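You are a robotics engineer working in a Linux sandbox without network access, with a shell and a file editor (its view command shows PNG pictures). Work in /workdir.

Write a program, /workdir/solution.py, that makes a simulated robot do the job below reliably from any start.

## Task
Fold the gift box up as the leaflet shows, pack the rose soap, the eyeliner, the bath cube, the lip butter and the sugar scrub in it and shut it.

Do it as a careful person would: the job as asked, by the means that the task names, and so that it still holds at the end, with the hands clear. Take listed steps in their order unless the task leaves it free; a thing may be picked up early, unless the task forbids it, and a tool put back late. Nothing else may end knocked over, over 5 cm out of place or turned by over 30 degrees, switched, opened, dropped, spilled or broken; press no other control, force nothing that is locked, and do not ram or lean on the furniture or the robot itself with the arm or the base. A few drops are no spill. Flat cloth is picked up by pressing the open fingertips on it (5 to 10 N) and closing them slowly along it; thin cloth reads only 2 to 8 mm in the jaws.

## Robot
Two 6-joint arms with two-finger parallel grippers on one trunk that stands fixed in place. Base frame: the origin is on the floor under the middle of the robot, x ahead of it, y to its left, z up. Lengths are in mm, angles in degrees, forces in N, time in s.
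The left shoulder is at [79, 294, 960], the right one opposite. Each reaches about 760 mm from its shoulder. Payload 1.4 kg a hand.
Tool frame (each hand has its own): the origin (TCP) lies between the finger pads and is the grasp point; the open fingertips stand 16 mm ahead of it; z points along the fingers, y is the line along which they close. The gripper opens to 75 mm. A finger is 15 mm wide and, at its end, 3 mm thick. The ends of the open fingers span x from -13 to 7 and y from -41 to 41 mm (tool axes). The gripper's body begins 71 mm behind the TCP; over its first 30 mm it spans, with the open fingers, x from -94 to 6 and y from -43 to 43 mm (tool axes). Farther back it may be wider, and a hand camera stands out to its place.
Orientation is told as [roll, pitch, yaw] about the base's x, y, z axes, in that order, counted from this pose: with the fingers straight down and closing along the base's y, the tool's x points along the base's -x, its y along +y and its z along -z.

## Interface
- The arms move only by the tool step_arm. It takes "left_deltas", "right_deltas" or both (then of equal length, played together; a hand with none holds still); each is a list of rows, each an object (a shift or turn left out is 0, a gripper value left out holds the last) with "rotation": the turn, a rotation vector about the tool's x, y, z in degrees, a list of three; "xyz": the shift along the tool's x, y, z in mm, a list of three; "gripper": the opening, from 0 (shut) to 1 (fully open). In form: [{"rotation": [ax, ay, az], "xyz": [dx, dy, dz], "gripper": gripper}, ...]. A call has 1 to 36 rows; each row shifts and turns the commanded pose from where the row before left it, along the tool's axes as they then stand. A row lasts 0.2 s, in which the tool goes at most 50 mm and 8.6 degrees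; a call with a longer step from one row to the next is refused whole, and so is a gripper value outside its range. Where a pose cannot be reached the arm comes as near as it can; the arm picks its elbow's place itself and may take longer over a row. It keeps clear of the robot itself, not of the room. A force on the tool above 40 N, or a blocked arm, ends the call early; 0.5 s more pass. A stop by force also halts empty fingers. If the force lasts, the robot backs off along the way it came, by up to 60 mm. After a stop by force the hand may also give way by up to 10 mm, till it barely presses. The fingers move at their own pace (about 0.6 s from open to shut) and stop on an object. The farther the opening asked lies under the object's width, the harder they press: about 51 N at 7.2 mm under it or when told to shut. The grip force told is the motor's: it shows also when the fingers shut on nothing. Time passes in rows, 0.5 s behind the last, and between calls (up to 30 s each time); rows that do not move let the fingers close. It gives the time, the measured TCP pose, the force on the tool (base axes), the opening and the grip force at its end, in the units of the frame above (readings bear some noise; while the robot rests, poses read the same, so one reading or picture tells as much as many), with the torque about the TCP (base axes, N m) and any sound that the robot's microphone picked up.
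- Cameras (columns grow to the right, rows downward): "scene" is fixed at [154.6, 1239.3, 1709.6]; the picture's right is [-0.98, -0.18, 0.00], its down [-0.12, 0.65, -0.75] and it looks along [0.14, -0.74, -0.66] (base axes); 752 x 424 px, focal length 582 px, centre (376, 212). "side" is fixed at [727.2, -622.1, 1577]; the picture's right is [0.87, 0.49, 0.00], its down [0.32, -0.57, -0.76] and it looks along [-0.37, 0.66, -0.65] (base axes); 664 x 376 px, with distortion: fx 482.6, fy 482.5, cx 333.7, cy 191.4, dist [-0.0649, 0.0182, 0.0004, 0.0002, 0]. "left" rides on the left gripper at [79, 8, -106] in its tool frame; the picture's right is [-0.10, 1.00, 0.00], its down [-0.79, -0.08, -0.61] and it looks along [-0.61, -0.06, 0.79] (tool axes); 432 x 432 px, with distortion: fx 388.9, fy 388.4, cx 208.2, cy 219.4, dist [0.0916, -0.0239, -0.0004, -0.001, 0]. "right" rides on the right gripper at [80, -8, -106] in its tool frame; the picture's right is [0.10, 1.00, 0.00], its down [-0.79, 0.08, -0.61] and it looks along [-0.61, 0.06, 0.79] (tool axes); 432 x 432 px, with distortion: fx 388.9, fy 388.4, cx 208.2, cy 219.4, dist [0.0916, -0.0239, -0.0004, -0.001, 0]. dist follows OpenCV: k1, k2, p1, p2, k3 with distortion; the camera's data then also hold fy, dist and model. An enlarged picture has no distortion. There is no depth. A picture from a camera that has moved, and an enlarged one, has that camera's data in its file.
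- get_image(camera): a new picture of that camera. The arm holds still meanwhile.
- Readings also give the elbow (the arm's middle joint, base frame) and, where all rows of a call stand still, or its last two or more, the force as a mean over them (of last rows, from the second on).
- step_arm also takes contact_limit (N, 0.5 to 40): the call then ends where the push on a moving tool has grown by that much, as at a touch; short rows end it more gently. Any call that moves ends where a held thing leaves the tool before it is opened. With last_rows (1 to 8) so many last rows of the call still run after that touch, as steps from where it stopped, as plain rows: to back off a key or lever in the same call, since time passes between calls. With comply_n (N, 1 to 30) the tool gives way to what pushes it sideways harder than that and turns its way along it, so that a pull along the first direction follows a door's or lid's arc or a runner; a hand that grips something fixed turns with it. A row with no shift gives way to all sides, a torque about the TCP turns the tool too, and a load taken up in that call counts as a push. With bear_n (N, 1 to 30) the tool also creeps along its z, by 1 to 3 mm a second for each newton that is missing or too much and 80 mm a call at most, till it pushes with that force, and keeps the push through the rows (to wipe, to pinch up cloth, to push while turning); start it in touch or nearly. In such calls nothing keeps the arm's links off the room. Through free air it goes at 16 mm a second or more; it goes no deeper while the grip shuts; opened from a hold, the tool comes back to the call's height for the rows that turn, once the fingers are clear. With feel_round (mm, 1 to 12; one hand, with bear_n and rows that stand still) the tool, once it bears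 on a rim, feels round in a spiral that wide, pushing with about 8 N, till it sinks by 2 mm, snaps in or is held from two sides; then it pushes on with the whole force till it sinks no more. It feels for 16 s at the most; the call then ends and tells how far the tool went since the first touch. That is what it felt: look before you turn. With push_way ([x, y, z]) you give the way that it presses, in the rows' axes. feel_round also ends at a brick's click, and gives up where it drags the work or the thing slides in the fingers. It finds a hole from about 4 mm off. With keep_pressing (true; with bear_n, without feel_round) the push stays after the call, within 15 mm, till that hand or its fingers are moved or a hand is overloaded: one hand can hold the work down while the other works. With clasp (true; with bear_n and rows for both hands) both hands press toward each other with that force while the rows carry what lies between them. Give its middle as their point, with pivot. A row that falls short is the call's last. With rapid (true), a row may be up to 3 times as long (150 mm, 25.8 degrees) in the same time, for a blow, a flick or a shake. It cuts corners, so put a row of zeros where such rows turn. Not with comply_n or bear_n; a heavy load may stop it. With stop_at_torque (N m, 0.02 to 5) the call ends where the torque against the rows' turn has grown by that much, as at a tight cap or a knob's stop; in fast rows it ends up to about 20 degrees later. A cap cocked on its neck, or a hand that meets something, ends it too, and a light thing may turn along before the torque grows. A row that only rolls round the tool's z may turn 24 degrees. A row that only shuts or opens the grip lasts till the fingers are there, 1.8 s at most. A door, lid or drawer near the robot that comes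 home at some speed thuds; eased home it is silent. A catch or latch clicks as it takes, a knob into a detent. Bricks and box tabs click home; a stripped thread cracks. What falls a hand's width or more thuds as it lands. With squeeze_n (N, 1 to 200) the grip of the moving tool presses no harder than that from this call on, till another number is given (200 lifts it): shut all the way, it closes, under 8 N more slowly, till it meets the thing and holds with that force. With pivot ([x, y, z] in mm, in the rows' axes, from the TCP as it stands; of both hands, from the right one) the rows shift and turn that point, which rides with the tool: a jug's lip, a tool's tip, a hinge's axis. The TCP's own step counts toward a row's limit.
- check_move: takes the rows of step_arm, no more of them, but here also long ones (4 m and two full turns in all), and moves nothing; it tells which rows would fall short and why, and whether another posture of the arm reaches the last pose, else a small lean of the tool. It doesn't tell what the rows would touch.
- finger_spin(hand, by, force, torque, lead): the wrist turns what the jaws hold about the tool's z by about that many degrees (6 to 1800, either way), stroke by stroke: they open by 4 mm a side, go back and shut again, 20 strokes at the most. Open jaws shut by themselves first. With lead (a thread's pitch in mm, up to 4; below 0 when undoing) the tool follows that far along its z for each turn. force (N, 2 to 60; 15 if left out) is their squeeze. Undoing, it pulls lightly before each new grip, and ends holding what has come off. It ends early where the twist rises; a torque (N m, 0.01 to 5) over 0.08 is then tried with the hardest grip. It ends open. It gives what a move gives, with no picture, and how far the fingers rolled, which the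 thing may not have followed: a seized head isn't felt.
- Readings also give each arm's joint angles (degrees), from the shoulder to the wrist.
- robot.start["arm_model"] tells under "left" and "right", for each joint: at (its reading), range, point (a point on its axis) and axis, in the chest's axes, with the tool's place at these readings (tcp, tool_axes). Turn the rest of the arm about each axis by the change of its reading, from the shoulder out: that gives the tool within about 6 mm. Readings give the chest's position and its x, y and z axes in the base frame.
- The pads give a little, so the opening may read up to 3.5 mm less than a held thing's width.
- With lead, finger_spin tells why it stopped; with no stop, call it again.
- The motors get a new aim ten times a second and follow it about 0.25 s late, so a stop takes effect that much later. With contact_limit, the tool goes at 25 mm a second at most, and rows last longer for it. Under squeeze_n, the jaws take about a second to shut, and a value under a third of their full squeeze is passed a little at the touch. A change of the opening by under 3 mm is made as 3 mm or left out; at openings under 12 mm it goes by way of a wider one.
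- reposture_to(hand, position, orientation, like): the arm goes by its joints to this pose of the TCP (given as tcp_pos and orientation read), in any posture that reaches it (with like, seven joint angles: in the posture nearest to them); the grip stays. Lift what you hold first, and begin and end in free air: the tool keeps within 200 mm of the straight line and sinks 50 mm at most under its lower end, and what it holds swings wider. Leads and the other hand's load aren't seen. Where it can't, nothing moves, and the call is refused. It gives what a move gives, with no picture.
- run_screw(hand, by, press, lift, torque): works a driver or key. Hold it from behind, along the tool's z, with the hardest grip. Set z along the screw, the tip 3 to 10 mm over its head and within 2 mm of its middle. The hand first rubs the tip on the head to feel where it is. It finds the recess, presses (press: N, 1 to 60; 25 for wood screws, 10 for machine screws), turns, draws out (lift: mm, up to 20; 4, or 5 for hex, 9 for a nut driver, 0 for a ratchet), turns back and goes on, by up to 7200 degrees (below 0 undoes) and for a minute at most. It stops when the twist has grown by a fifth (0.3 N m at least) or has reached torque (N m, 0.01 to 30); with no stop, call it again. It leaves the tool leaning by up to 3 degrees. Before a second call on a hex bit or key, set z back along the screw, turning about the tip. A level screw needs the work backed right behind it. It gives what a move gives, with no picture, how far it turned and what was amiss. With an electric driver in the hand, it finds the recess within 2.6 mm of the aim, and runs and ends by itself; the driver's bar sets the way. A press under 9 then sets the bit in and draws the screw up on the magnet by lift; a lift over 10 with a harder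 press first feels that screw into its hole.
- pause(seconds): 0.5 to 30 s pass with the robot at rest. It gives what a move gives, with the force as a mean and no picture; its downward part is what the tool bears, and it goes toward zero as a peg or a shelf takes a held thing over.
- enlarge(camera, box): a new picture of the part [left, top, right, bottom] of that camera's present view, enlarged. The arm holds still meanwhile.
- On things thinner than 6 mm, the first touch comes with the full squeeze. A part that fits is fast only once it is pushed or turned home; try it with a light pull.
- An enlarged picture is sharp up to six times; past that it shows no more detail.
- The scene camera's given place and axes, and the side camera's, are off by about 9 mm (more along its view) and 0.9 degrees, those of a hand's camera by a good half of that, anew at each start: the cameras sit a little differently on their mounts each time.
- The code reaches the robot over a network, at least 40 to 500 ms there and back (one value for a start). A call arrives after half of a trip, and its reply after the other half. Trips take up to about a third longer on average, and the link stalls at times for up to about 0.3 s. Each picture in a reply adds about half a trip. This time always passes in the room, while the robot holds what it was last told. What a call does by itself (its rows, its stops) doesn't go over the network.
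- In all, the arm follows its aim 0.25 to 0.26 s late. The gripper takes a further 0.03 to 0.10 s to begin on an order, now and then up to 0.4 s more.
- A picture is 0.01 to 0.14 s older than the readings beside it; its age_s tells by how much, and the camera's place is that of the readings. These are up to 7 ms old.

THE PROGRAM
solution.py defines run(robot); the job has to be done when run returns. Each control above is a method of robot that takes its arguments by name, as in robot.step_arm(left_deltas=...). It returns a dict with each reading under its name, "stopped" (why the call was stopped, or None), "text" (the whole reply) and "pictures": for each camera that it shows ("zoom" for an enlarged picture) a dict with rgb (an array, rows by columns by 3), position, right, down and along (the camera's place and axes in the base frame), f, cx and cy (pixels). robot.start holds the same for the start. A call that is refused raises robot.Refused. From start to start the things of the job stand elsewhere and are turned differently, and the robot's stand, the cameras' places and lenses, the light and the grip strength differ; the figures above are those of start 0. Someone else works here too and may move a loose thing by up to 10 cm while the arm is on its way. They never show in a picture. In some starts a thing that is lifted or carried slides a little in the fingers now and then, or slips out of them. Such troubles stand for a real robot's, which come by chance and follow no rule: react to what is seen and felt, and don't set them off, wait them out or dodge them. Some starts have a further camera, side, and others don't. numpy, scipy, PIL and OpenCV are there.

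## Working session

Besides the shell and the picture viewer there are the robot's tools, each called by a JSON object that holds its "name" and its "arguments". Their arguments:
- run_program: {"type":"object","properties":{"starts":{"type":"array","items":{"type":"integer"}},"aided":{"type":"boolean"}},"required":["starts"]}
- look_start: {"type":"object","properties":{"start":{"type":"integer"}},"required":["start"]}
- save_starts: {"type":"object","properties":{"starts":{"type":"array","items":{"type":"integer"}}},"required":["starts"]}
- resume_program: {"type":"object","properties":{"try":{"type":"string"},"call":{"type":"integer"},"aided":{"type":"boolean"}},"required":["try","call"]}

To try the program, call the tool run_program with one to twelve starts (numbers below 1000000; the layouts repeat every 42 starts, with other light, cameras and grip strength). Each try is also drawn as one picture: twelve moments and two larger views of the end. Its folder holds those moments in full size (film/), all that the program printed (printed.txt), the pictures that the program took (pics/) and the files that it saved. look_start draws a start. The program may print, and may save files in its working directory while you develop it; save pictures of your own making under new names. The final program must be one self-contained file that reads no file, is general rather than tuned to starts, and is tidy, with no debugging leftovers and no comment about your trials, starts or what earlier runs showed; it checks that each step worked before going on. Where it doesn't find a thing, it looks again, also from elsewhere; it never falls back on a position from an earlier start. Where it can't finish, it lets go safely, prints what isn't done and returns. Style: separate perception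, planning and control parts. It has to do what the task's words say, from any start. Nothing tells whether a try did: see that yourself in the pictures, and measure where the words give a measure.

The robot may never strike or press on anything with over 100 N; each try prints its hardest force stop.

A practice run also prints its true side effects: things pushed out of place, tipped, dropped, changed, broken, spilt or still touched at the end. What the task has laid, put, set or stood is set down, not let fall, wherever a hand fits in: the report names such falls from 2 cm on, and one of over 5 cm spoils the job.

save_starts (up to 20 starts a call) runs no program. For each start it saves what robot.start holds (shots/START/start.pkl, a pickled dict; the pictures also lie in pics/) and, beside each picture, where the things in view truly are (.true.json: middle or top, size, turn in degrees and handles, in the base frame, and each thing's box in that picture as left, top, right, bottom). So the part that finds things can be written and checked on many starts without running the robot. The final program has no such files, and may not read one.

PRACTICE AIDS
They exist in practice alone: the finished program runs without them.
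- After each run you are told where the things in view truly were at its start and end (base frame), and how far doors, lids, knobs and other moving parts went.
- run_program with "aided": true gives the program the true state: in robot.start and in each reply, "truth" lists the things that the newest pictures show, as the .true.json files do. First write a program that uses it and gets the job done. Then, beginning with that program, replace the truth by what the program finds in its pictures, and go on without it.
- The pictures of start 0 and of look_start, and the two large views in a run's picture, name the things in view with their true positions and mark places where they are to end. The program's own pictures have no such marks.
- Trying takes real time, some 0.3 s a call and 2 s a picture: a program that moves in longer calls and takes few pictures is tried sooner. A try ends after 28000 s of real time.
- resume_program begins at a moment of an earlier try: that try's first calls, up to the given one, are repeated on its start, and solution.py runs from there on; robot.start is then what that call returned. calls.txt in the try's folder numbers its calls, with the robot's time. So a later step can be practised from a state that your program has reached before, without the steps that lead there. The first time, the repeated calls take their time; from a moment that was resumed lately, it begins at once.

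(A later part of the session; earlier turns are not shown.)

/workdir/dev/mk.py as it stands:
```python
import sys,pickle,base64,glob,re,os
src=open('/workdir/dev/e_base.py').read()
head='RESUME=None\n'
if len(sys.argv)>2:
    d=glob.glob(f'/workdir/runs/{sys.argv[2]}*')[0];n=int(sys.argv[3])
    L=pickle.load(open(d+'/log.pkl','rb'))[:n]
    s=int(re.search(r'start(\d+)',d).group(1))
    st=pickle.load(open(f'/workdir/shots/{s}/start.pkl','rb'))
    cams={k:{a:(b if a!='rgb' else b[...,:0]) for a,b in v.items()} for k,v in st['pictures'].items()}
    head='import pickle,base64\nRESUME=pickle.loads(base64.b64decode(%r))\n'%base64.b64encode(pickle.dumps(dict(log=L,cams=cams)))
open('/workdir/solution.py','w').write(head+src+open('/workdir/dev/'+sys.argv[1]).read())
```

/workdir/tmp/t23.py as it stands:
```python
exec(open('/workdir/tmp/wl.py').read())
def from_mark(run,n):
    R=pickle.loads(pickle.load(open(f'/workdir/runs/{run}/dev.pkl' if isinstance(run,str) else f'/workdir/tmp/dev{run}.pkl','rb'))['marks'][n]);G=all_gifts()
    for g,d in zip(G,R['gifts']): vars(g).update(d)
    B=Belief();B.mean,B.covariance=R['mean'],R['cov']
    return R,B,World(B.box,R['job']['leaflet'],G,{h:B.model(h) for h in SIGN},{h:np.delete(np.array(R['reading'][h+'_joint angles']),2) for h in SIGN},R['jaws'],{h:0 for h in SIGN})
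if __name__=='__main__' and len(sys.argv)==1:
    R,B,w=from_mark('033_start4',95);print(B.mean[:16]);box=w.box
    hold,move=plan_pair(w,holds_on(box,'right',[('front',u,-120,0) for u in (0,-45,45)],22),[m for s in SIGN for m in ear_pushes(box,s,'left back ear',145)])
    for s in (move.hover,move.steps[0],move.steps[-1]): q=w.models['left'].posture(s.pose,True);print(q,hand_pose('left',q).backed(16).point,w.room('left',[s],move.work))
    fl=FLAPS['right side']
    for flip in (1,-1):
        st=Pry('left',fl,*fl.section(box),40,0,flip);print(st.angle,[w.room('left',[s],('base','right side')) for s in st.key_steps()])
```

```bash
cd /workdir; cat src/m_job.py
```

```text
# ======================================================================================
# Control: looking and moving about
# ======================================================================================

PLAIN_SIGHT = 0.7


def moves_of(plan, work):
    if not plan.moves:
        raise Trouble(f"the hands find no room to {work}")
    return plan.moves


class Worker:
    """Keeps the picture of the table up to date, and brings the hands to where they work."""

    def __init__(self, robot):
        self.belief = Belief()
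        self.hands = Hands(robot, self.belief)
        self.gifts, self.leaflet, self.table = all_gifts(), None, None
        self.calibrated, self.busy, self.random = set(), set(), np.random.default_rng(0)

    @property
    def box(self):
        return self.belief.box

    @property
    def idle(self):
        return [side for side in SIGN if side not in self.busy]

    @property
    def world(self):
        return World(self.box, self.leaflet, [gift for gift in self.gifts if gift.place is not None],
                     {side: self.belief.model(side) for side in SIGN}, {side: self.hands.posture(side) for side in SIGN},
                     dict(self.hands.jaws), {side: 0 if side in self.calibrated else 20 for side in SIGN})

    def travel(self, side, posture, opening):
        for _ in range(3):
            path = self.world.route(side, posture, max(opening, self.hands.jaws[side]))
            if path and self.hands.travel(side, path, opening):
                return
            if not path and posture is not PARKED and OTHER[side] in self.idle:
                self.park(OTHER[side])
        raise Trouble(f"the {side} arm finds no free way")

    def park(self, side):
        self.travel(side, PARKED, self.hands.jaws[side])

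    def make_way(self, side, steps):
        """Park the other arm if it is idle and near some steps of this one."""
        world, other = self.world, OTHER[side]
        spheres = world.models[other].spheres(world.postures[other], JAWS)
        if other in self.idle and (between_arms(world.spheres(side, steps), spheres) - RADII).min() < 15:
            self.park(other)

    def go(self, side, step):
        self.make_way(side, [step])
        self.travel(side, self.belief.model(side).posture(step.pose, exact=True), step.opening)

    def approach(self, move):
        self.make_way(move.side, move.key_steps())
        self.go(move.side, move.hover)
        self.busy.add(move.side)

    def begin(self, move):
        self.approach(move)
        self.hands.settle(move.side, move.hover, 2.0)
        if not self.hands.move(move.side, move.steps[0]):
            raise Trouble(f"the {move.side} hand met something")

    def work(self, ways, **options):
        if not self.hands.insist(ways, **options):
            raise Trouble(f"the {' and '.join(ways)} hand was stopped")

    def let_go(self, side, gap=0.0, way=UP * HOVER):
        """Stop pressing, open the jaws by a gap, and draw the hand back."""
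        step = self.hands.step(side)
        if gap:
            step = replace(step, opening=min(self.hands.width(side) + gap, JAWS))
        self.hands.insist({side: [step, step, step] + step.line(step.shifted(way), 4)}, squeeze_n=200)
        self.busy.discard(side)

    def release(self):
        """Let go with each hand that is at work."""
        for side in sorted(self.busy):
            holding = self.hands.width(side) > self.hands.jaws[side] + 1.5
            self.let_go(side, 25 * holding, HOVER * unit(UP - self.hands.pose(side).axes[:, 2]))

    def withdraw(self):
        for side in SIGN:
            self.park(side)

    def recover(self):
        """See how things stand after a step has gone wrong."""
        if len(self.calibrated) < len(SIGN):
            self.withdraw()
        else:
            self.belief.expect()
            self.inspect()

    def look(self, name, reach=0.0):
        """Fit the box to a new picture; gives how well it fits."""
        frame = None if name in SIGN else self.belief.camera(self.hands.samples[name]).frame(self.box.corners(), 25 + reach / 2)
        return self.belief.update(self.hands.picture(name, frame), reach)

    def look_well(self, sides, distances, reach=0.0):
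        """Look at the box from where one of some hands learns most."""
        world, best = self.world, (-np.inf, None, None)
        for side in sides:
            for posture in lookouts(world, side, self.box.corners(), distances, self.random):
                gain = self.belief.promise(self.hands.samples[side].moved({**world.postures, side: posture}))
                best = max(best, (gain - 0.02 * world.effort(side, posture), side, posture), key=lambda option: option[0])
        if best[1] is None:
            return 0.0
        self.travel(*best[1:], JAWS)
        return self.look(best[1], reach)

    def inspect(self, reach=0.0):
        """Look at the box till its place and its creases are known."""
        self.look("scene", reach)
        for attempt in range(8):
            if self.look_well(self.idle, (220, 380), reach) < GOOD_FIT:
                if attempt % 2:
                    reach = 110.0
                    self.belief.expect_place(self.box.place, 30, 10)
                    self.look("scene", reach)
            elif self.belief.doubts()[:3].max() < 2 and self.belief.doubts().max() < 3 + attempt:
                return
        raise Trouble("the box can't be made out")

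    def find_box(self):
        """Find the blank and the leaflet, and learn how the arms and cameras truly stand."""
        scene = self.hands.picture("scene")
        self.belief.mask(scene)
        self.leaflet = find_leaflet(scene, self.belief.camera(scene))[0]
        for name in ("scene", "left", "right"):
            view = scene if name == "scene" else self.hands.picture(name)
            if self.belief.find_blank(view) > 0.1 and self.belief.update(view) > GOOD_FIT:
                break
        else:
            raise Trouble("the blank can't be seen")
        for side in SIGN:
            if sum(self.look_well([side], (190, 330)) > GOOD_FIT for _ in range(5)) < 3:
                raise Trouble(f"the {side} camera can't make the blank out")
            self.calibrated.add(side)
            self.park(side)
        self.look("scene")
        later = self.hands.picture("scene")
        self.belief.mask(later)
        self.leaflet = max((find_leaflet(view, self.belief.camera(view)) for view in (scene, later)), key=lambda found: found[1])[0]


# ======================================================================================
# Control: the gifts
# ======================================================================================

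class Carrier(Worker):
    """Finds the gifts and carries them."""

    def sight(self, gift, view):
        self.belief.mask(view)
        return find_gift(view, self.belief.camera(view), gift, self.box, self.leaflet)

    def spot(self, gift, view):
        """Take a gift's place from a picture if it plainly shows there."""
        score, place, level = self.sight(gift, view)
        if score > PLAIN_SIGHT:
            gift.found(place, level)
        return score > PLAIN_SIGHT

    def look_down(self, point):
        """A picture of a point from as steeply above as a hand can take it, or None."""
        world, options = self.world, []
        for side in self.idle:
            for posture in lookouts(world, side, [point], (210, 300), self.random):
                eye = world.models[side].pose(posture).at(LENS[side])
                if world.box.crossings(eye, point + grid((0, 0, 0), (25, 25, 0), (25, 25, 1))).min() > 0:
                    options.append((unit(eye - point)[2] - 0.002 * world.effort(side, posture), side, posture))
        if not options:
            return None
        _, side, posture = max(options, key=lambda option: option[0])
        self.travel(side, posture, JAWS)
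        return self.hands.picture(side)

    def seek(self, gift):
        """Find a gift with a hand's camera: where the scene camera shows it, where it last lay, then all around."""
        score, hint, _ = self.sight(gift, self.hands.picture("scene"))
        likely = [place for place in (hint if score > 0.5 else None, gift.place) if place is not None]
        around = grid((440, -60, 0), (190, 280, 0), (127, 140, 1))
        around = around[np.argsort(np.linalg.norm(around - flat((likely or [self.box.at(0, -300)])[-1]), axis=1))]
        for place in likely + list(around):
            view = self.look_down(flat(place, TABLE_Z + 22))
            if view and self.spot(gift, view):
                return view
        raise Trouble(f"the {gift.name} can't be found")

    def find_gifts(self):
        scene, views = self.hands.picture("scene"), []
        for gift in self.gifts:
            self.spot(gift, scene)
        for gift in self.gifts:
            if not any(self.spot(gift, view) for view in views):
                views.append(self.seek(gift))
        self.table = Table(self.box, self.leaflet, self.gifts)

    def reach_for(self, gift, goals, level):
        """Bring a hand over a gift, following it if it has been moved; gives the plan to carry it from there."""
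        for _ in range(6):
            plan = plan_carry(self.world, gift, goals, level)
            if plan is None:
                raise Trouble(f"the hands find no way to carry the {gift.name}")
            grip, before = plan[0], gift.place
            self.make_way(grip.side, plan[2])
            self.go(grip.side, grip.around(JAWS).shifted(UP * 50))
            if not self.spot(gift, self.hands.picture(grip.side)):
                self.seek(gift)
            if np.abs(gift.place - before).max() < 10 and (plan := plan_carry(self.world, gift, goals, level, [(0, grip)])):
                return plan
        raise Trouble(f"the {gift.name} doesn't stay in its place")

    def carry(self, gift, goals, level):
        """Take a gift to one of some places, set it down, and see where it lies."""
        grip, place, steps = self.reach_for(gift, goals, level)
        side, hands, around = grip.side, self.hands, grip.around(9)
        self.busy.add(side)
        hands.move(side, around.shifted(UP * 24))
        hands.settle(side, around.shifted(UP * 24))
        done = hands.move(side, around, 8) and hands.follow({side: [replace(around, opening=0)] * 2}, squeeze_n=14)
        if done and abs(hands.width(side) - grip.width) < 9 and hands.follow({side: steps[:-1]}) and hands.width(side) > 10:
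            hands.touch(side, steps[-1])
            gift.place, gift.level = place, level
        self.let_go(side, 9)
        hands.follow({side: [replace(hands.step(side), opening=JAWS)] * 2})
        if not self.spot(gift, hands.picture(side)):
            self.seek(gift)

    def clear(self, boxes, spheres):
        """Set the gifts aside that lie in the way of some work."""
        for _ in range(3 * len(self.gifts)):
            gifts = in_the_way(self.gifts, boxes, spheres)
            if not gifts:
                return
            gift = min(gifts, key=lambda gift: (grips(self.world, gift) or [(np.inf,)])[0][0])
            self.carry(gift, aside_places(self.world, self.table, gift, boxes, spheres), TABLE_Z)
        raise Trouble("the gifts can't be cleared away")

    def pack(self):
        for gift in self.gifts:
            for attempt in itertools.count():
                if gift.level > TABLE_Z and np.linalg.norm(self.box.local(gift.middle)[:2] - BEDS[gift.name]) < 9 + 3 * attempt:
                    break
                if attempt == 5:
                    raise Trouble(f"the {gift.name} doesn't come to lie in the box")
                self.carry(gift, *packing_goals(self.world, self.table, gift))


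# ======================================================================================
# Control: the box
# ======================================================================================

class Folder(Carrier):
    """Folds the box and shuts it."""

    def arrange(self, planner, work):
        """Move the box, and the gifts in its way, till a planner finds good moves for some work; gives these."""
        for attempt in range(5):
            world = self.world
            place, plan = best_place(world, self.table, planner)
            if place is None or attempt > 1:
                crowded = planner(world)
                if crowded.moves and (attempt > 1 or crowded.cost < plan.cost + 8):
                    return crowded.moves
            spheres = [centres for move in moves_of(plan, work) for centres in world.spheres(move.side, move.key_steps())]
            self.clear([self.box] if place is None else slide(self.box, place), spheres)
            if place is not None:
                self.slide(*moves_of(plan_slide(self.world, place), "slide the box"))
        raise Trouble(f"the hands find no room to {work}")

    def slide(self, move):
        side, steps = move.side, move.steps
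        if steps[0].force.any():
            self.approach(move)
            rise = UP * self.hands.touch(side, steps[0].pressing(NO_FORCE))
            steps = [step.shifted(rise) for step in [steps[0].pressing(steps[0].force * UP)] * 2 + steps]
        else:
            self.begin(move)
            steps = [replace(steps[0], opening=0)] * 2 + steps[1:]
        self.work({side: steps}, squeeze_n=15)
        self.let_go(side, 26)
        self.belief.expect_place(move.boxes[-1].place, 15, 5)
        self.belief.expect()
        self.inspect()

    def hold(self, hold):
        side, step = hold.side, hold.steps[0]
        self.approach(hold)
        free = step.pressing(NO_FORCE)
        rise = UP * self.hands.touch(side, free)
        self.work({side: free.shifted(rise).line(step.shifted(rise), 4)[1:]})

    def stroke(self, flap, work):
        """Make one stroke at a flap, staying at its peak so that the crease sets, and see what it has done."""
        hands = self.hands
        stroke, = self.arrange(lambda world: plan_stroke(world, flap), work)
        side = stroke.side
        self.approach(stroke)
        self.look(side)
        stroke = stroke.renewed(self.box)
        stroke = replace(stroke, hinge=stroke.hinge + UP * hands.touch(side, stroke.start))
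        if hands.insist({side: stroke.press() + stroke.steps()}, squeeze_n=stroke.squeeze):
            hands.wait(stroke.seconds)
            hands.insist({side: stroke.release()}, squeeze_n=200)
        else:
            here = hands.step(side)
            opened = replace(here, opening=JAWS).shifted(UP * ((JAWS - here.opening) / 2 * abs(here.pose.axes[2, 1]) + 5))
            hands.insist({side: here.line(opened, 5) + opened.line(replace(stroke.hover, opening=JAWS), 6)}, squeeze_n=200)
        self.busy.discard(side)
        self.belief.expect({flap.creases[-1]: stroke.outcome})
        self.inspect()
        return stroke

    def fold(self, name, goal, least):
        """Bend a flap till it rests at its goal, or till more strokes would gain nothing."""
        flap, full_strokes = FLAPS[name], 0
        for _ in range(12):
            if flap.angle(self.box) >= (goal if full_strokes < 3 else least):
                return
            full_strokes += self.stroke(flap, f"fold the {name} up").peak == flap.peak
        if flap.angle(self.box) < least:
            raise Trouble(f"the {name} doesn't stay up")

    def fold_sides(self):
        for name in sorted(SIDES, key=lambda name: plan_stroke(self.world, FLAPS[name]).cost):
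            self.fold(name, 82, 76)

    def fold_ears(self):
        """Fold the four ears in. The inner wall's edge is eased off the table first, as there is no room for that later."""
        if max(self.box[ear] for ear in EARS[2:]) < 20:
            self.fold("inner", 14, 10)
        for ear in EARS:
            for attempt in itertools.count():
                if self.box[ear] > 72 - 4 * attempt:
                    break
                if attempt == 4:
                    raise Trouble(f"the {ear} doesn't stay in")
                self.push_ear(ear)

    def push_ear(self, ear):
        hold, push = self.arrange(lambda world: plan_ear(world, ear), f"fold the {ear} in")
        wall = PANELS[ear].parent
        self.hold(hold)
        self.begin(push)
        self.belief.expect({ear: (85, 20), wall: (self.box[wall] - 4, 3.5)})
        self.work({push.side: push.steps})
        self.hands.wait(2)
        self.work({push.side: [step.pressing(NO_FORCE) for step in push.steps[-2:-7:-1]]})
        self.let_go(push.side)
        self.let_go(hold.side)
        self.inspect()

    def roll_front(self):
        """Fold the front wall up and roll it over the ears till its tabs sit in the floor's slots."""
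        for attempt in itertools.count():
            if self.box["front"] > 82 and self.box["top"] + self.box["inner"] > 168:
                return
            if attempt == 3:
                raise Trouble("the front wall's tabs don't take")
            for name in SIDES:
                if self.box[name] < 82:
                    self.stroke(replace(FLAPS[name], peak=95), f"set the {name} upright")
            hold, roll = self.arrange(plan_roll, "roll the front wall")
            self.hold(hold)
            self.begin(roll)
            self.belief.expect({name: (angle, 3) for name, angle in zip(FRONT_WALL + SIDES, ROLL[-1][:3] + (88,) * 4)})
            locked = False
            try:
                for first, second in zip(roll.steps, roll.steps[1:]):
                    self.work({roll.side: first.line(second, 4)}, squeeze_n=30)
                self.let_go(hold.side)
                locked = self.lock(roll.side, hold.side)
            finally:
                angles = ((90, 2), (90, 2), (90, 2)) if locked else ((55, 20), (30, 5), (68, 20))
                self.belief.expect(dict(zip(FRONT_WALL, angles)))
            self.let_go(roll.side, 30 if locked else 52)
            self.inspect()

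    def lock(self, pinching, pressing):
        """Press the rolled wall's top down, easing and renewing the pinch on it, till the tabs click."""
        hands, clicks = self.hands, self.hands.clicks
        self.look(pressing)
        press, = moves_of(plan_one(self.world, ridge_presses(self.box, pressing)), "press the front wall home")
        self.approach(press)
        ridge = press.steps[0].shifted(UP * hands.touch(pressing, press.steps[0]))
        for force in (12, 22, 29, 35, 35, 37):
            if hands.clicks > clicks + 1:
                break
            hands.follow({pressing: [ridge.pressing(-force * UP)] * 4})
            if force > 20:
                hands.grip(pinching, 13, squeeze_n=200)
                hands.grip(pinching, 0)
        self.let_go(pressing)
        return hands.clicks > clicks

    def fold_lid_flaps(self):
        for name in WINGS:
            self.fold(name, 83, 79)
        self.fold("tuck", 52, 42)

    def raise_back(self):
        """Lift the lid by its tuck, then push it upright, which folds the back wall up."""
        if self.box["back"] > 25:
            return
        hold, lift = self.arrange(plan_lift, "lift the lid")
        side = lift.side
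        self.hold(hold)
        self.begin(lift)
        self.belief.expect({"back": (20, 10), "tuck": (self.box["tuck"], 4)})
        self.work({side: [replace(lift.steps[0], opening=0)] * 2 + lift.steps[1:14]}, squeeze_n=15)
        self.hands.wait(3)
        self.work({side: lift.steps[14:]})
        self.let_go(side, 21, -60 * lift.steps[-1].pose.axes[:, 2])
        self.inspect()
        push, = moves_of(plan_one(self.world, lid_pushes(self.box, side, UPRIGHT)), "push the lid up")
        self.begin(push)
        self.belief.expect({"back": (36, 10), "lid": (self.box["lid"], 2)})
        self.work({side: push.steps})
        self.hands.wait(4)
        self.work({side: [step.pressing(NO_FORCE) for step in push.steps[:1:-2]]})
        self.let_go(side, 0, 45 * (UP + self.box.axes[:, 1]))
        self.let_go(hold.side)
        self.inspect()
        if self.box["back"] < 15:
            raise Trouble("the back wall doesn't stay up")

    def shut(self):
        """Push the lid over, tuck its flap in behind the front wall, and press it down."""
        for attempt in itertools.count():
            if self.box["back"] + self.box["lid"] > 175:
                return
            if attempt == 3:
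                raise Trouble("the lid doesn't stay shut")
            hold, push, _ = self.arrange(plan_shut, "shut the lid")
            self.hold(hold)
            self.begin(push)
            try:
                self.tuck_in(hold, push)
            finally:
                self.belief.expect({"back": (88, 4), "lid": (88, 15), "tuck": (85, 3), **{name: (88, 2) for name in WINGS}})
            self.inspect()

    def tuck_in(self, hold, push):
        box, side = self.box, push.side
        self.work({side: push.steps})
        self.work({side: [lid_follows(push, swung(box, LEANING), reach) for reach in np.linspace(130, 55, 6)]})
        self.let_go(hold.side, 0, -100 * hold.steps[0].pose.axes[:, 2])
        self.work({side: [lid_follows(push, swung(box, angle), 55) for angle in np.linspace(LEANING, HALF_SHUT, 4)]})
        self.belief.expect({"back": (90, 2), "lid": (HALF_SHUT - 90, 4)})
        self.look_well([hold.side], (220, 380))
        box = self.box
        tuck, = moves_of(plan_one(self.world, tuck_pushes(swung(box, HALF_SHUT), hold.side)), "push the tuck in")
        self.begin(tuck)
        self.work({tuck.side: tuck.steps[:10]})
        self.work({tuck.side: tuck.steps[10:], side: [lid_follows(push, state, 55) for state in tuck.boxes[10:]]})
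        self.let_go(tuck.side, 0, 50 * UP - 40 * box.axes[:, 1])
        self.work({side: [lid_follows(push, swung(box, TUCKED + 2), reach).pressing(-4 * UP) for reach in np.linspace(55, 135, 6)]})
        self.work({side: [lid_follows(push, swung(box, angle), 135).pressing(-6 * UP) for angle in np.linspace(TUCKED + 2, 180, 6)]})
        self.hands.wait(4)
        self.let_go(side)


# ======================================================================================
# Control: the job
# ======================================================================================

def run(robot):
    folder = Folder(robot)
    tasks = [("find the box", folder.find_box), ("find the gifts", folder.find_gifts), ("fold the sides up", folder.fold_sides),
             ("fold the ears in", folder.fold_ears), ("roll the front wall", folder.roll_front),
             ("fold the lid's flaps", folder.fold_lid_flaps), ("fold the back wall up", folder.raise_back),
             ("pack the gifts", folder.pack), ("shut the lid", folder.shut), ("draw the hands back", folder.withdraw)]
    for done, (_, task) in enumerate(tasks):
        for attempt in range(4):
            try:
                if attempt:
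                    folder.recover()
                task()
                break
            except (Trouble, robot.Refused) as trouble:
                reason = trouble
                folder.release()
        else:
            print(f"Not done: {', '.join(name for name, _ in tasks[done:])}. Reason: {reason}.")
            return
    print("The box is folded, packed and shut.")
```

```bash
cd /workdir; cat src/h_folds.py; cat dev2/common.py dev2/harness.py dev2/mk.py dev2/all.py
```

```text
# ======================================================================================
# Planning: folding with one hand
# ======================================================================================
# A crease keeps about two thirds of what it is bent beyond 15 degrees, so each flap is bent well past upright.

HOLD = 21.0
HOVER = 72.0


def rest_angle(peak):
    return max(0.65 * (peak - 15), 0.0)


@dataclass(frozen=True)
class Flap:
    """A flap that one hand can fold: the panel it hangs on, its creases, and spots on its crease and edge."""
    parent: str
    creases: tuple
    hinge: tuple
    edge: tuple
    spots: tuple
    peak: float

    def section(self, box, spot=0.0):
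        """Point on the crease, outward direction, length and angle of the flap at a spot along it."""
        outward = flat(PANELS[self.creases[0]].outward)
        along = spot * np.abs(cross(outward, UP))[:2]
        hinge, edge = box.on(self.parent, *(self.hinge + along)), box.on(self.creases[-1], *(self.edge + along))
        outward, chord = box.axes @ outward, edge - hinge
        return hinge + UP * CARD / 2, outward, np.linalg.norm(chord), np.degrees(np.arctan2(chord[2], chord @ outward))

    def angle(self, box):
        return self.section(box)[3]


FLAPS = {"inner": Flap("front", ("top", "inner"), (0, -139.5), (0, -197.4), (0, -12, 12), 150),
         "tuck": Flap("lid", ("tuck",), (0, 302.4), (0, 347.3), (0, -25, 25), 112)}
for _name, _sign in (("right", 1), ("left", -1)):
    FLAPS[_name + " side"] = Flap("base", (_name + " side",), (81.5 * _sign, 0), (134.6 * _sign, 0), (0, -40, 40), 148)
    FLAPS[_name + " wing"] = Flap("lid", (_name + " wing",), (76.8 * _sign, 237), (122.2 * _sign, 237), (0, -25, 25), 150)


@dataclass(frozen=True, eq=False)
class Stroke:
    """One hand bends a flap: the inner finger holds the card down, the outer one carries the flap's edge up.

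    The hand tilts, as far as `top`, about the inner fingertip, which stands `inside` the crease.
    """
    side: str
    flap: Flap
    spot: float
    hinge: np.ndarray
    outward: np.ndarray
    length: float
    angle: float
    top: float
    lean: float
    flip: int

    def renewed(self, box):
        hinge, outward, _, _ = self.flap.section(box, self.spot)
        return replace(self, hinge=hinge, outward=outward)

    def at(self, tilt, width, load=0.0):
        contact = np.array([7 * np.sign(self.lean), -self.flip * (width / 2 + 2.5), 0])
        anchor = self.hinge - self.outward * (self.inside + 2.5)
        return Step(Pose.placing(contact, anchor, hand_axes(self.outward, tilt, self.lean, self.flip)), width, -load * UP, contact)

    @property
    def hover(self):
        return self.start.shifted(UP * HOVER)

    def press(self):
        return self.start.pressing(-7 * UP).line(self.start.pressing(-self.load * UP), 2)

    def release(self):
        opened = self.at(self.last_tilt, JAWS)
        return (self.steps()[-1].line(opened.pressing(-7 * UP), 4) + [opened]
                + opened.line(self.at(self.last_tilt / 2, JAWS).shifted(UP * HOVER / 2), 4) + [replace(self.hover, opening=JAWS)])

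    def key_steps(self):
        return [self.at(self.top + 4, self.start.opening, self.load), self.start.pressing(-self.load * UP), self.at(self.top, JAWS), self.hover]

    def room(self, world):
        return world.room(self.side, self.key_steps(), (self.flap.parent, *self.flap.creases))


class Pry(Stroke):
    """The stroke for a flap that lies low: its edge is squeezed toward the crease and sticks to the outer pad."""
    inside, load, squeeze, best_top, seconds = 2.0, HOLD, 14.0, 50, 0

    @property
    def outcome(self):
        return self.angle + 14, 12

    @property
    def span(self):
        return self.inside + self.length * cosd(self.angle)

    @property
    def first_tilt(self):
        """The tilt at which the inner fingertip is on the card and the outer one on the table."""
        return -np.degrees(CARD / (self.span + 7))

    @property
    def last_tilt(self):
        return self.top

    @property
    def start(self):
        return self.at(self.first_tilt, self.span + 7)

    @property
    def peak(self):
        return self.angle + self.top

    def steps(self):
        gripped = self.at(self.first_tilt, self.span, HOLD)
        seated = replace(gripped, contact=gripped.contact * [1, -1, 1])
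        way = [self.start.pressing(-HOLD * UP), gripped]
        if self.angle < 4:
            way += gripped.line(seated, 2) + seated.line(gripped, 2)
        way += [self.at(tilt, self.span - 2, HOLD) for tilt in (0, 4, 8, 13, *np.linspace(18, self.top, int(self.top / 7)))]
        return [replace(step, opening=self.span - 18) for step in way]


class Sweep(Stroke):
    """The stroke for a flap that stands half up: the outer finger sweeps it over toward the inner one."""

    @property
    def squeeze(self):
        return 17.0 if self.flap.peak > 100 else 6.0

    @property
    def seconds(self):
        return 5 if self.peak > 139 else 2 if self.flap.peak < 100 else 0

    @property
    def outcome(self):
        return (83, 4) if self.flap.peak < 100 else (max(rest_angle(self.peak) - 3, self.angle), 12)

    @property
    def load(self):
        return HOLD if self.inside < 36 else 14.0

    @property
    def best_top(self):
        return 25 if self.flap.peak < 100 else 45 if self.inside < 36 else 35

    @property
    def inside(self):
        return min(JAWS - 7 - self.length * cosd(self.angle), self.length + 4, 52)

    @property
    def last_tilt(self):
        return self.bends()[-1][0]

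    @property
    def start(self):
        return self.at(0, JAWS)

    @property
    def peak(self):
        return self.flap.peak if self.inside * sind(self.top) > 16 else min(self.flap.peak, 92 + self.top)

    def width(self, tilt, angle):
        """The jaws' width at which the outer finger holds the flap at an angle."""
        if angle - tilt <= 90:
            return self.inside * cosd(tilt) + self.length * cosd(angle - tilt) + 1.5 * sind(angle - tilt) - 3 * sind(tilt)
        return (self.inside * sind(angle) + 1.5) / sind(angle - tilt)

    def bends(self):
        """Tilt of the hand and angle of the flap along the stroke; at first the flap's edge sticks to the pad."""
        tilts = np.linspace(0, self.top, int(self.top / 4) + 2)
        carried = tilts + np.degrees(np.arcsin(np.minimum(sind(self.angle) + self.inside * sind(tilts) / self.length, 0.8)))
        way = [(tilt, max(angle, self.angle)) for tilt, angle in zip(tilts, carried) if angle < self.peak]
        radius = 0.72 * self.length
        for angle in np.linspace(way[-1][1], self.peak, int((self.peak - way[-1][1]) / 5) + 2)[1:]:
            tilt = np.degrees(np.arctan2(radius * sind(angle), self.inside + radius * cosd(angle)))
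            way.append((min(self.top, tilt) if angle > 130 else self.top, angle))
        return way

    def steps(self):
        way = []
        for tilt, angle in self.bends():
            over = np.clip((angle - 100) / 40, 0, 1)
            step = self.at(tilt, self.width(tilt, angle), self.load + over * (HOLD + 2 - self.load))
            way.append(replace(step, opening=max(step.opening - 8 - 8 * over, 0)))
        return self.start.pressing(-self.load * UP).line(way[0], 3) + way[1:]


def plan_stroke(world, flap, side="left"):
    """The stroke that bends a flap well, in a posture in which the arm is not too stiff to dose its push."""
    best, kind = Plan(), Pry if flap.angle(world.box) < 30 else Sweep
    for lean, spot, flip in itertools.product((0, 15, -15, 30), flap.spots, (1, -1)):
        stroke = kind(side, flap, spot, *flap.section(world.box, spot), 0, lean, flip)
        if joint_room(world.models[side].posture(stroke.start.pose)) < 3:
            continue
        cost = (0.4 * abs(lean) + 0.04 * abs(spot)
                + (12 if kind is Pry else 6) * max(world.stiffness(side, stroke.start) - 1.8, 0))
        for top in range(stroke.best_top, 20, -5):
            if cost >= best.cost:
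                break
            stroke = replace(stroke, top=top)
            room = stroke.room(world.alone(side))
            if room > 0 and cost + 0.3 * max(10 - room, 0) < best.cost:
                best = Plan(cost + 0.3 * max(10 - room, 0), (stroke,))
            cost += 5
    return best
def mstr(job, m):
    if isinstance(m, Stroke): return '%s %s a%.0f in%.0f top%d lean%d K%.1f' % (type(m).__name__, short(m.flap.creases[-1]), m.angle, m.inside, m.top, m.lean, job.world.stiffness(m.side, m.start))
    p = m.steps[0].pose; return '%s at %s z %s x %s c%.0f' % (m.side[0], job.box.local(p.point).astype(int), np.round(p.axes[:, 2] @ job.box.axes, 1), np.round(p.axes[:, 0] @ job.box.axes, 1), m.cost)
def hook(cls, name, before=None, after=None):
    f = getattr(cls, name)
    def g(job, *a, **k):
        t = time.process_time()
        if before: before(job, *a)
        r = f(job, *a, **k)
        if after: after(job, r, time.process_time() - t, *a)
        return r
    setattr(cls, name, g)
def fresh(): return {n: a for n, a in tangles().items() if n in INDEX and DEV['truth'][n]['call'] > DEV.get('since', 0)}
RESCUE = True
def _inspect(job, reach=0.0):
    DEV['since'] = DEV['calls']; DEV['group'] = DEV['calls']; err = None
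    try: _inspect0(job, reach)
    except Trouble as e: err = e
    DEV['group'] = None; T = fresh(); bad = {n: job.box[n] - a for n, a in T.items() if abs(job.box[n] - a) > 5}; d = job.box.place - tplace()
    print('SEEN', 'n%d' % sum(v['call'] > DEV['since'] for v in DEV['views']), '%d,%d,%d' % tuple(job.box.place), ' '.join('%s=%.0f' % (short(n), job.box[n]) + ('(%+.0f)' % (job.box[n] - T[n]) if abs(job.box[n] - T.get(n, job.box[n])) > 2 else '') for n in sorted(NAMES[1:]) if abs(job.box[n]) > 5 or n in bad))
    if T and (bad or err or np.abs(d).max() > 20):
        print('WRONG', err, bad, d)
        if RESCUE:
            for n, a in T.items():
                if n in bad or job.belief.spread(n) > 3: job.belief.expect_angle(n, a, 1.5)
            job.belief.expect_place(tplace() + getattr(job, 'off', 0), 3, 1); job.look('scene'); job.look_well(job.idle, (220, 380)); err = None
    elif T: job.off = d
    if err: raise err
    if not job.busy: mark(job, 'seen', True)
_inspect0 = Worker.inspect; Worker.inspect = _inspect
_init0 = Trouble.__init__
def _tinit(self, *a): Exception.__init__(self, *a); print('TROUBLE', DEV['calls'], *a)
Trouble.__init__ = _tinit
TASKS = 'find_box find_gifts fold_sides fold_ears roll_front fold_lid_flaps raise_back pack shut'.split()
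for _n in TASKS: hook(Folder, _n, after=lambda job, r, t, n=_n: mark(job, n))
hook(Folder, 'arrange', after=lambda job, r, t, p, work: print('PLAN', DEV['calls'], '%.0fs' % t, ' | '.join(mstr(job, m) for m in r)))
hook(Folder, 'slide', before=lambda job, m: print('SLIDE', job.box.place, m.boxes[-1].place, m.work[:1], mstr(job, m)))
def gerr(job, g, place):
    t = DEV['truth'].get(g.name)
    return '' if not t or place is None else 'err %s tilt %s z%.0f' % (np.r_[place[:2] - t['centre'][:2] - getattr(job, 'off', np.zeros(3))[:2], 0 if g.round else wrap(place[2] - t['yaw'], 180)].astype(int), t['tilt'], t['foot_top_z'][0])
def _sight(job, r, t, g, view):
    print('  sight #%d' % view.call, view.name, short(g.name), '%.2f' % r[0], None if r[1] is None else r[1].astype(int), gerr(job, g, r[1]))
    DEV['views'].append(dict(call=view.call, name=view.name, meta=view.meta, png=view.jpg, postures=view.postures, openings=view.openings, mean=job.belief.mean.copy(), cov=job.belief.covariance.copy(), truth=copy.deepcopy(DEV['truth']), gift=g.name, leaflet=job.leaflet, found=r))
hook(Carrier, 'sight', after=_sight)
hook(Carrier, 'reach_for', after=lambda job, r, t, g, *a: print('CARRY', DEV['calls'], g.name, r[0].side, r[0].across, r[0].lean, g.place.astype(int), r[1].astype(int)))
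hook(Carrier, 'carry', after=lambda job, *a: mark(job, 'carried', True))
hook(Hands, 'grip', after=lambda h, r, t, side, o: show(JOB[0], side, 'grip'))
_run0 = run
def whole(skip=(), stop=None):
    def body(job):
        globals()['Folder'] = lambda robot: job
        for n in list(skip) + (TASKS[TASKS.index(stop):] if stop else []): setattr(job, n, lambda: None)
        _run0(job.hands.robot); print('END t%.0f' % job.hands.reading['time'], tstr())
    return wrap_run(body, Folder)


# ---------------- dev harness ----------------
import pickle, time, traceback, sys
np.set_printoptions(precision=1, suppress=True, linewidth=200)
LOGF = open('log.txt', 'w'); say = print
def print(*a): say(*a, file=LOGF, flush=True)
DEV = dict(calls=0, views=[], marks={}, log=[], truth={})
def tname(n): return n.replace('gift box ','').replace(' wall','').replace('wall ','').replace('lid wing','wing').replace('lid flap','tuck')
def short(n): return ''.join(w[0] for w in n.split()) if ' ' in n else n[:3]
_call0 = Hands._call
def _call(self, tool, **a):
    r = _call0(self, tool, **a); DEV['calls'] += 1
    for t in r.get('truth') or []: DEV['truth'][tname(t['name'])] = dict(t, call=DEV['calls'])
    DEV['log'].append(dict(call=DEV['calls'], tool=tool, r={k: v for k, v in self.reading.items() if k not in ('pictures', 'arm_model')}))
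    if r.get('stopped') or 'out of reach' in r.get('text', ''): print('  STOP', DEV['calls'], str(r['stopped'])[:90], [x[:150] for x in r['text'].split('\n') if 'reach' in x])
    snd = [x for x in r.get('text', '').split('\n') if any(w in x.lower() for w in ('sound', 'click', 'thud', 'heard'))]
    if snd: print('  SOUND', DEV['calls'], snd)
    return r
Hands._call = _call
def tangles(): return {n: t['now'] for n, t in DEV['truth'].items() if 'now' in t}
def tplace():
    g = DEV['truth'].get('gift box'); return np.array([*g['centre'][:2], g['yaw']]) if g else np.zeros(3)
def tstr():
    g = DEV['truth'].get('gift box')
    if not g: return ''
    return '%d,%d,%d%s ' % (*tplace(), ' T%d' % g['tilt'] if g['tilt'] else '') + ' '.join('%s=%.0f%s' % (short(n), a, '' if DEV['truth'][n]['call'] == DEV['calls'] else '?') for n, a in sorted(tangles().items()) if abs(a) > 1.5 and (DEV['truth'][n]['call'] == DEV['calls'] or VERBOSE > 1))
def show(job, side, tag=''):
    h = job.hands; P = h.pose(side); p = job.box.local(P.point); y = P.axes[:, 1]
    print(' ', tag, '#%d t%.0f' % (DEV['calls'], h.reading['time']), side[0], p, 'tilt%.1f' % np.degrees(np.arcsin(y[2] * np.sign(y @ (P.point - job.box.centre)))), 'F', np.round(h.reading[side + '_wrist_force']).astype(int), 'w%.1f/%.0f g%.0f' % (h.width(side), h.jaws[side], h.reading[side + '_grip_force']), '|', tstr())
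VERBOSE = 1
JOB = []
_follow0 = Hands.follow
def _follow(self, ways, **k):
    r = _follow0(self, ways, **k)
    if JOB and VERBOSE > 0 and max(map(len, ways.values())) > 2:
        for side in ways: show(JOB[0], side, sys._getframe(1).f_code.co_name[:6])
    return r
Hands.follow = _follow
_play0 = Hands._play
def _play(self, ways, **k):
    r = _play0(self, ways, **k)
    if not r and 'body' in self.reading['text']:
        for side, w in ways.items():
            d = np.array([beyond_trunk(arm_spheres(side, a, o))[~UPPER_ARM] - RADII[~UPPER_ARM] for a, o in w]); i = d.min(0).argmin()
            print('   trunk', d.min(1), 'sphere', (SPHERE_CENTRE[~UPPER_ARM][i] - ZERO_HAND.point) @ ZERO_HAND.axes, SPHERE_LINK[~UPPER_ARM][i], 'aim', w[-1][0])
    return r
Hands._play = _play
_view0 = Hands._view
def _view(self, name, picture):
    v = _view0(self, name, picture); v.call = DEV['calls']; v.meta = {k: x for k, x in picture.items() if k != 'rgb'}; v.jpg = cv2.imencode('.png', picture['rgb'])[1]
    return v
Hands._view = _view
_update0 = Belief.update
def _update(self, view, *a, **k):
    rec = dict(call=view.call, name=view.name, meta=view.meta, png=view.jpg, postures=view.postures, openings=view.openings, mean=self.mean.copy(), cov=self.covariance.copy(), args=(a, k), group=DEV.get('group'), truth=copy.deepcopy(DEV['truth']))
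    DEV['views'].append(rec); s = _update0(self, view, *a, **k); rec['after'] = self.mean.copy(); rec['share'] = s
    if VERBOSE > 0:
        T = tangles(); d = ' '.join('%s%+.0f' % (short(n), self.box[n] - T[n]) for n in T if n in INDEX and DEV['truth'][n]['call'] == DEV['calls'] and abs(self.box[n] - T[n]) > 4)
        print('  look #%d %s %.2f' % (view.call, view.name, s), self.box.place - tplace(), d)
    return s
Belief.update = _update
def mark(job, tag, quiet=False):
    h = job.hands
    DEV['marks'][DEV['calls']] = pickle.dumps(dict(tag=tag, mean=job.belief.mean, cov=job.belief.covariance, aims=h.aims, trims=h.trims, jaws=h.jaws, truth=DEV['truth'],
        reading={k: v for k, v in h.reading.items() if k not in ('pictures', 'arm_model', 'truth')}, start=DEV['start'],
        gifts=[dict(vars(g)) for g in job.gifts], table=job.table and job.table.reaches, job={k: v for k, v in vars(job).items() if k not in ('belief', 'hands', 'gifts', 'table') and not callable(v)}))
    if quiet: return print('  mark', DEV['calls'])
    print('MARK', tag, DEV['calls'], 't%.0f' % h.reading['time'], tstr())
class _Start:
    def __init__(s, robot, start): s.robot, s.start, s.Refused = robot, start, robot.Refused
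    def __getattr__(s, k): return getattr(s.robot, k)
def begin(robot, cls):
    if RESUME is None:
        st = robot.start
        DEV['start'] = {**{k: v for k, v in st.items() if k not in ('pictures', 'arm_model', 'truth')}, 'pictures': {n: {**p, 'rgb': p['rgb'].shape} for n, p in st['pictures'].items()}}
        for t in st.get('truth') or []: DEV['truth'][tname(t['name'])] = dict(t, call=0)
        return cls(robot)
    R = pickle.loads(RESUME[1]); DEV['calls'] = RESUME[0]; DEV['start'] = R['start']; DEV['truth'] = R['truth']
    job = cls(_Start(robot, {**R['start'], 'pictures': {n: {**p, 'rgb': np.zeros(p['rgb'], np.uint8)} for n, p in R['start']['pictures'].items()}}))
    h = job.hands; h.reading.update(R['reading']); h.reading.update(robot.start); h.aims, h.trims, h.jaws = R['aims'], R['trims'], R['jaws']
    job.belief.mean, job.belief.covariance = R['mean'], R['cov']; vars(job).update(R['job'])
    job.table = Table.__new__(Table); job.table.reaches = R['table']
    for g, d in zip(job.gifts, R['gifts']): vars(g).update(d)
    return job
def true_gifts(job):
    for g in job.gifts:
        t = DEV['truth'].get(g.name)
        if t: g.place = np.array([*t['centre'][:2], t['yaw']]) + np.r_[(job.box.place - tplace())[:2], 0]; g.level = t['foot_top_z'][0]
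def true_angles(job, spread=2):
    for n, a in tangles().items():
        if n in INDEX and abs(job.box[n] - a) > 1.5 and DEV['truth'][n]['call'] == DEV['calls']: job.belief.expect_angle(n, a, spread)
def dump():
    pickle.dump({k: DEV[k] for k in ('views', 'marks', 'log')}, open('dev.pkl', 'wb'))
def wrap_run(body, cls):
    def run(robot):
        try: JOB.append(begin(robot, cls)); body(JOB[0])
        except Exception: print(traceback.format_exc()); say(traceback.format_exc()[-300:])
        finally: dump()
    return run
def snap(job, name, tag, box=None):
    h = job.hands; r = h._call('enlarge', camera=name, box=box) if box else h._call('get_image', camera=name)
    DEV['snaps'] = DEV.get('snaps', 0) + 1
    cv2.imwrite('s%03d_%s.png' % (DEV['snaps'], tag), r['pictures']['zoom' if box else name]['rgb'][..., ::-1])
import sys,pickle,glob
src=''.join(open(f).read() for f in sorted(glob.glob('/workdir/src/*.py')))
if len(sys.argv)>1:
    res=None
    if len(sys.argv)>2:
        d=[f'/workdir/runs/{sys.argv[2]}']
        M=pickle.load(open(d[0]+'/dev.pkl','rb'))['marks'];n=int(sys.argv[3]);res=(n,M[n])
    src+=open('/workdir/dev2/harness.py').read()+'RESUME=%r\n'%(res,)+open('/workdir/dev2/common.py').read()+open('/workdir/dev2/'+sys.argv[1]).read()
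open('/workdir/solution.py','w').write(src);compile(src,'s','exec')
run = whole(TASKS[:2] if RESUME else ())
```

```bash
cd /workdir; cat tmp/fake.py tmp/why.py tmp/ed.py; ls runs | tail -12; cat dev2/x10.py
```

```text
# dry run with a perfect fake robot (no pictures of use)
import sys,runpy,pickle,numpy as np,os,json,glob
os.chdir('/workdir/tmp')
G=runpy.run_path(os.environ.get('SOL','/workdir/solution.py'));G=G['Hands'].__init__.__globals__
s=int(sys.argv[1]);st=pickle.load(open(f'/workdir/shots/{s}/start.pkl','rb'))
T={}
for f in glob.glob(f'/workdir/shots/{s}/pics/*.true.json'):
    for t in json.load(open(f))['things']: T[t['name']]=t
st['truth']=list(T.values())
class R:
    Refused=RuntimeError
    def __init__(s):
        s.start=st;s.r={k:v for k,v in st.items() if k not in('pictures','truth')};s.r['stopped']=None;s.r['text']=''
        if G.get('RESUME'): s.r.update(pickle.loads(G['RESUME'][1])['reading']);s.start=dict(s.r)
        s.p={h:G['hand_pose'](h,np.delete(np.array(s.r[h+'_joint angles']),2)).backed(16) for h in('left','right')}
    def step_arm(s,**k):
        for h in s.p:
            rows=k.get(h+'_deltas',[]);assert len(rows)<=36
            for r in rows:
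                p=s.p[h];s.p[h]=G['Pose'](p.at(np.array(r['xyz'])),p.axes@G['turn'](r.get('rotation',[0,0,0])))
                if 'gripper' in r: s.r[h+'_width']=max(75*r['gripper'],R.floor)
                q=G['solve_joints'](h,s.p[h].backed(-16));s.r[h+'_joint angles']=list(np.insert(q,2,0))
                if G['joint_room'](q)<0: print('LIMIT',q)
        s.r['time']+=.2*max(len(k.get(h+'_deltas',[])) for h in s.p)+.7;return dict(s.r)
    def get_image(s,camera): return dict(s.r,pictures={camera:st['pictures'][camera]})
    def enlarge(s,camera,box): return dict(s.r,pictures={'zoom':st['pictures'][camera]})
    def pause(s,seconds): return dict(s.r)
def _look(job,name,reach=0):
    B=job.belief;n=G['BOX_VALUES'];B.covariance[:n]=0;B.covariance[:,:n]=0;B.loosen(np.arange(n),np.ones(n)*.5);return .9
G['Worker'].look=_look;G['RESCUE']=False;G['fresh']=lambda:{}
def _sight(job,g,view):
    if g.place is not None: return 1,g.place,g.level
    t=T[g.name];return 1,np.array([*t['centre'][:2],t['yaw']])+np.r_[(job.box.place-G['tplace']())[:2],0],740.
G['Carrier'].sight=_sight
_r=G['Carrier'].reach_for
def _rf(job,*a):
    p=_r(job,*a);R.floor=p[0].width;return p
G['Carrier'].reach_for=_rf;R.floor=0
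G['hook'](G['Carrier'],'carry',after=lambda*a:setattr(R,'floor',0))
def _ck(h,*a): h.clicks+=1
G['hook'](G['Hands'],'grip',after=_ck)
if len(sys.argv)>2: G['Worker'].look_well=lambda job,*a:_look(job,0)
G['LOGF']=open('/workdir/tmp/log%d.txt'%s,'w')
G['dump']=lambda:pickle.dump(dict(marks=G['DEV']['marks']),open('/workdir/tmp/dev%d.pkl'%s,'wb'))
G['run'](R())
exec(open('/workdir/tmp/t23.py').read().split('if __name__')[0])
def why(w,side,step,work=()):
    m=w.models[side];q=m.posture(step.pose);c=m.spheres(q,step.opening);out={'joint':2*(joint_room(q)-3)}
    d=w.box.distances(c)-RADII
    for i,n in enumerate(NAMES): out[n]=(d[i][~FINGERS] if n in work else d[i]).min()-2
    out['table']=(c[:,2]-TABLE_Z-RADII)[~FINGERS].min()-5;out['leaf']=(beyond_leaflet(c,w.leaflet)-RADII).min()-20;out['trunk']=(beyond_trunk(c)-RADII)[~UPPER_ARM].min()-5
    for g in w.gifts: out[g.name]=(g.distance(c)-RADII).min()-3
    if w.postures[OTHER[side]] is not None: out['arm']=(between_arms(c,w.models[OTHER[side]].spheres(w.postures[OTHER[side]],w.openings[OTHER[side]]))-RADII).min()
    return {k:int(v) for k,v in out.items() if v<2},q
def ed(f,*pairs):
    p='/workdir/src/%s.py'%f if '/' not in f else '/workdir/'+f;s=open(p).read()
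    for a,b in zip(pairs[::2],pairs[1::2]):
        assert a in s,(f,a); s=s.replace(a,b)
    open(p,'w').write(s)
def between(f,a,b,new):
    p='/workdir/src/%s.py'%f if '/' not in f else '/workdir/'+f;s=open(p).read();i=s.index(a);j=s.index(b,i) if b else len(s)
    open(p,'w').write(s[:i]+new+s[j:])
042_start4
043_start4
044_start4
045_start4
046_start4
047_start4
048_start1
048_start12
048_start18
048_start21
048_start37
048_start41
def body(job):
    h = job.hands; job.belief.expect_angle('back', 35, 2); box = job.box
    hold, move = plan_pair(job.world, ridge_holds(box, 'right'), lid_pushes(box, 'left', 145)); print('shut', mstr(job, hold), mstr(job, move))
    job.hold(hold); job.begin(move)
    for a, b in ((0, 13), (13, 19), (19, 22), (22, 25)): h.follow({'left': move.steps[a:b]})
    ax = move.steps[-1].pose.axes; u = box.local(move.steps[-1].pose.point)[0]
    h.follow({'left': [lid_push(swung(box, 145), ax, u, s) for s in np.linspace(130, 55, 6)]})
    snap(job, 'scene', 'a', zoom(job, 'scene', 70, 0))
    st = h.step('right'); h.follow({'right': [st, st] + st.line(Step(st.pose.backed(100), 0), 4)})
    h.follow({'left': [lid_push(swung(box, a), ax, u, 55) for a in np.linspace(145, HALF_SHUT, 4)]})
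    job.belief.expect_angle('back', 90, 3); job.belief.expect_angle('lid', HALF_SHUT - 90, 3); job.ax, job.u = ax, u; mark(job, 'half')
    m = min(feasible(job.world, [m for m in tuck_pushes(job.box, 'right') if m.room(job.world) > 0], 10), key=lambda x: x[0])[1]; print('tuck', mstr(job, m))
    job.go('right', m.hover); job.look('right'); job.begin(m)
    h.follow({'right': m.steps[:6]}); h.follow({'right': m.steps[6:10]}); snap(job, 'side', 'b', zoom(job, 'side', 45, -30))
    for a, b in ((10, 14), (14, 17)):
        h.follow({'right': m.steps[a:b], 'left': [lid_push(bx, ax, u, 55) for bx in m.boxes[a:b]]})
    snap(job, 'side', 'c', zoom(job, 'side', 45, -30))
    st = h.step('right'); h.follow({'right': [st, st] + st.line(st.shifted(-40 * box.axes[:, 1] + 50 * UP), 4)}); mark(job, 'tucked')
    h.follow({'left': [lid_push(swung(box, TUCKED + 2), ax, u, s).pressing(-4 * UP) for s in np.linspace(55, 135, 6)]})
    h.follow({'left': [lid_push(swung(box, a), ax, u, 135).pressing(-6 * UP) for a in np.linspace(TUCKED + 2, 180, 6)]}); h.wait(4)
    job.let_go('left'); h.wait(10); snap(job, 'side', 'd', zoom(job, 'side', 45, -30)); mark(job, 'shut')
run = wrap_run(body, Folder)
```

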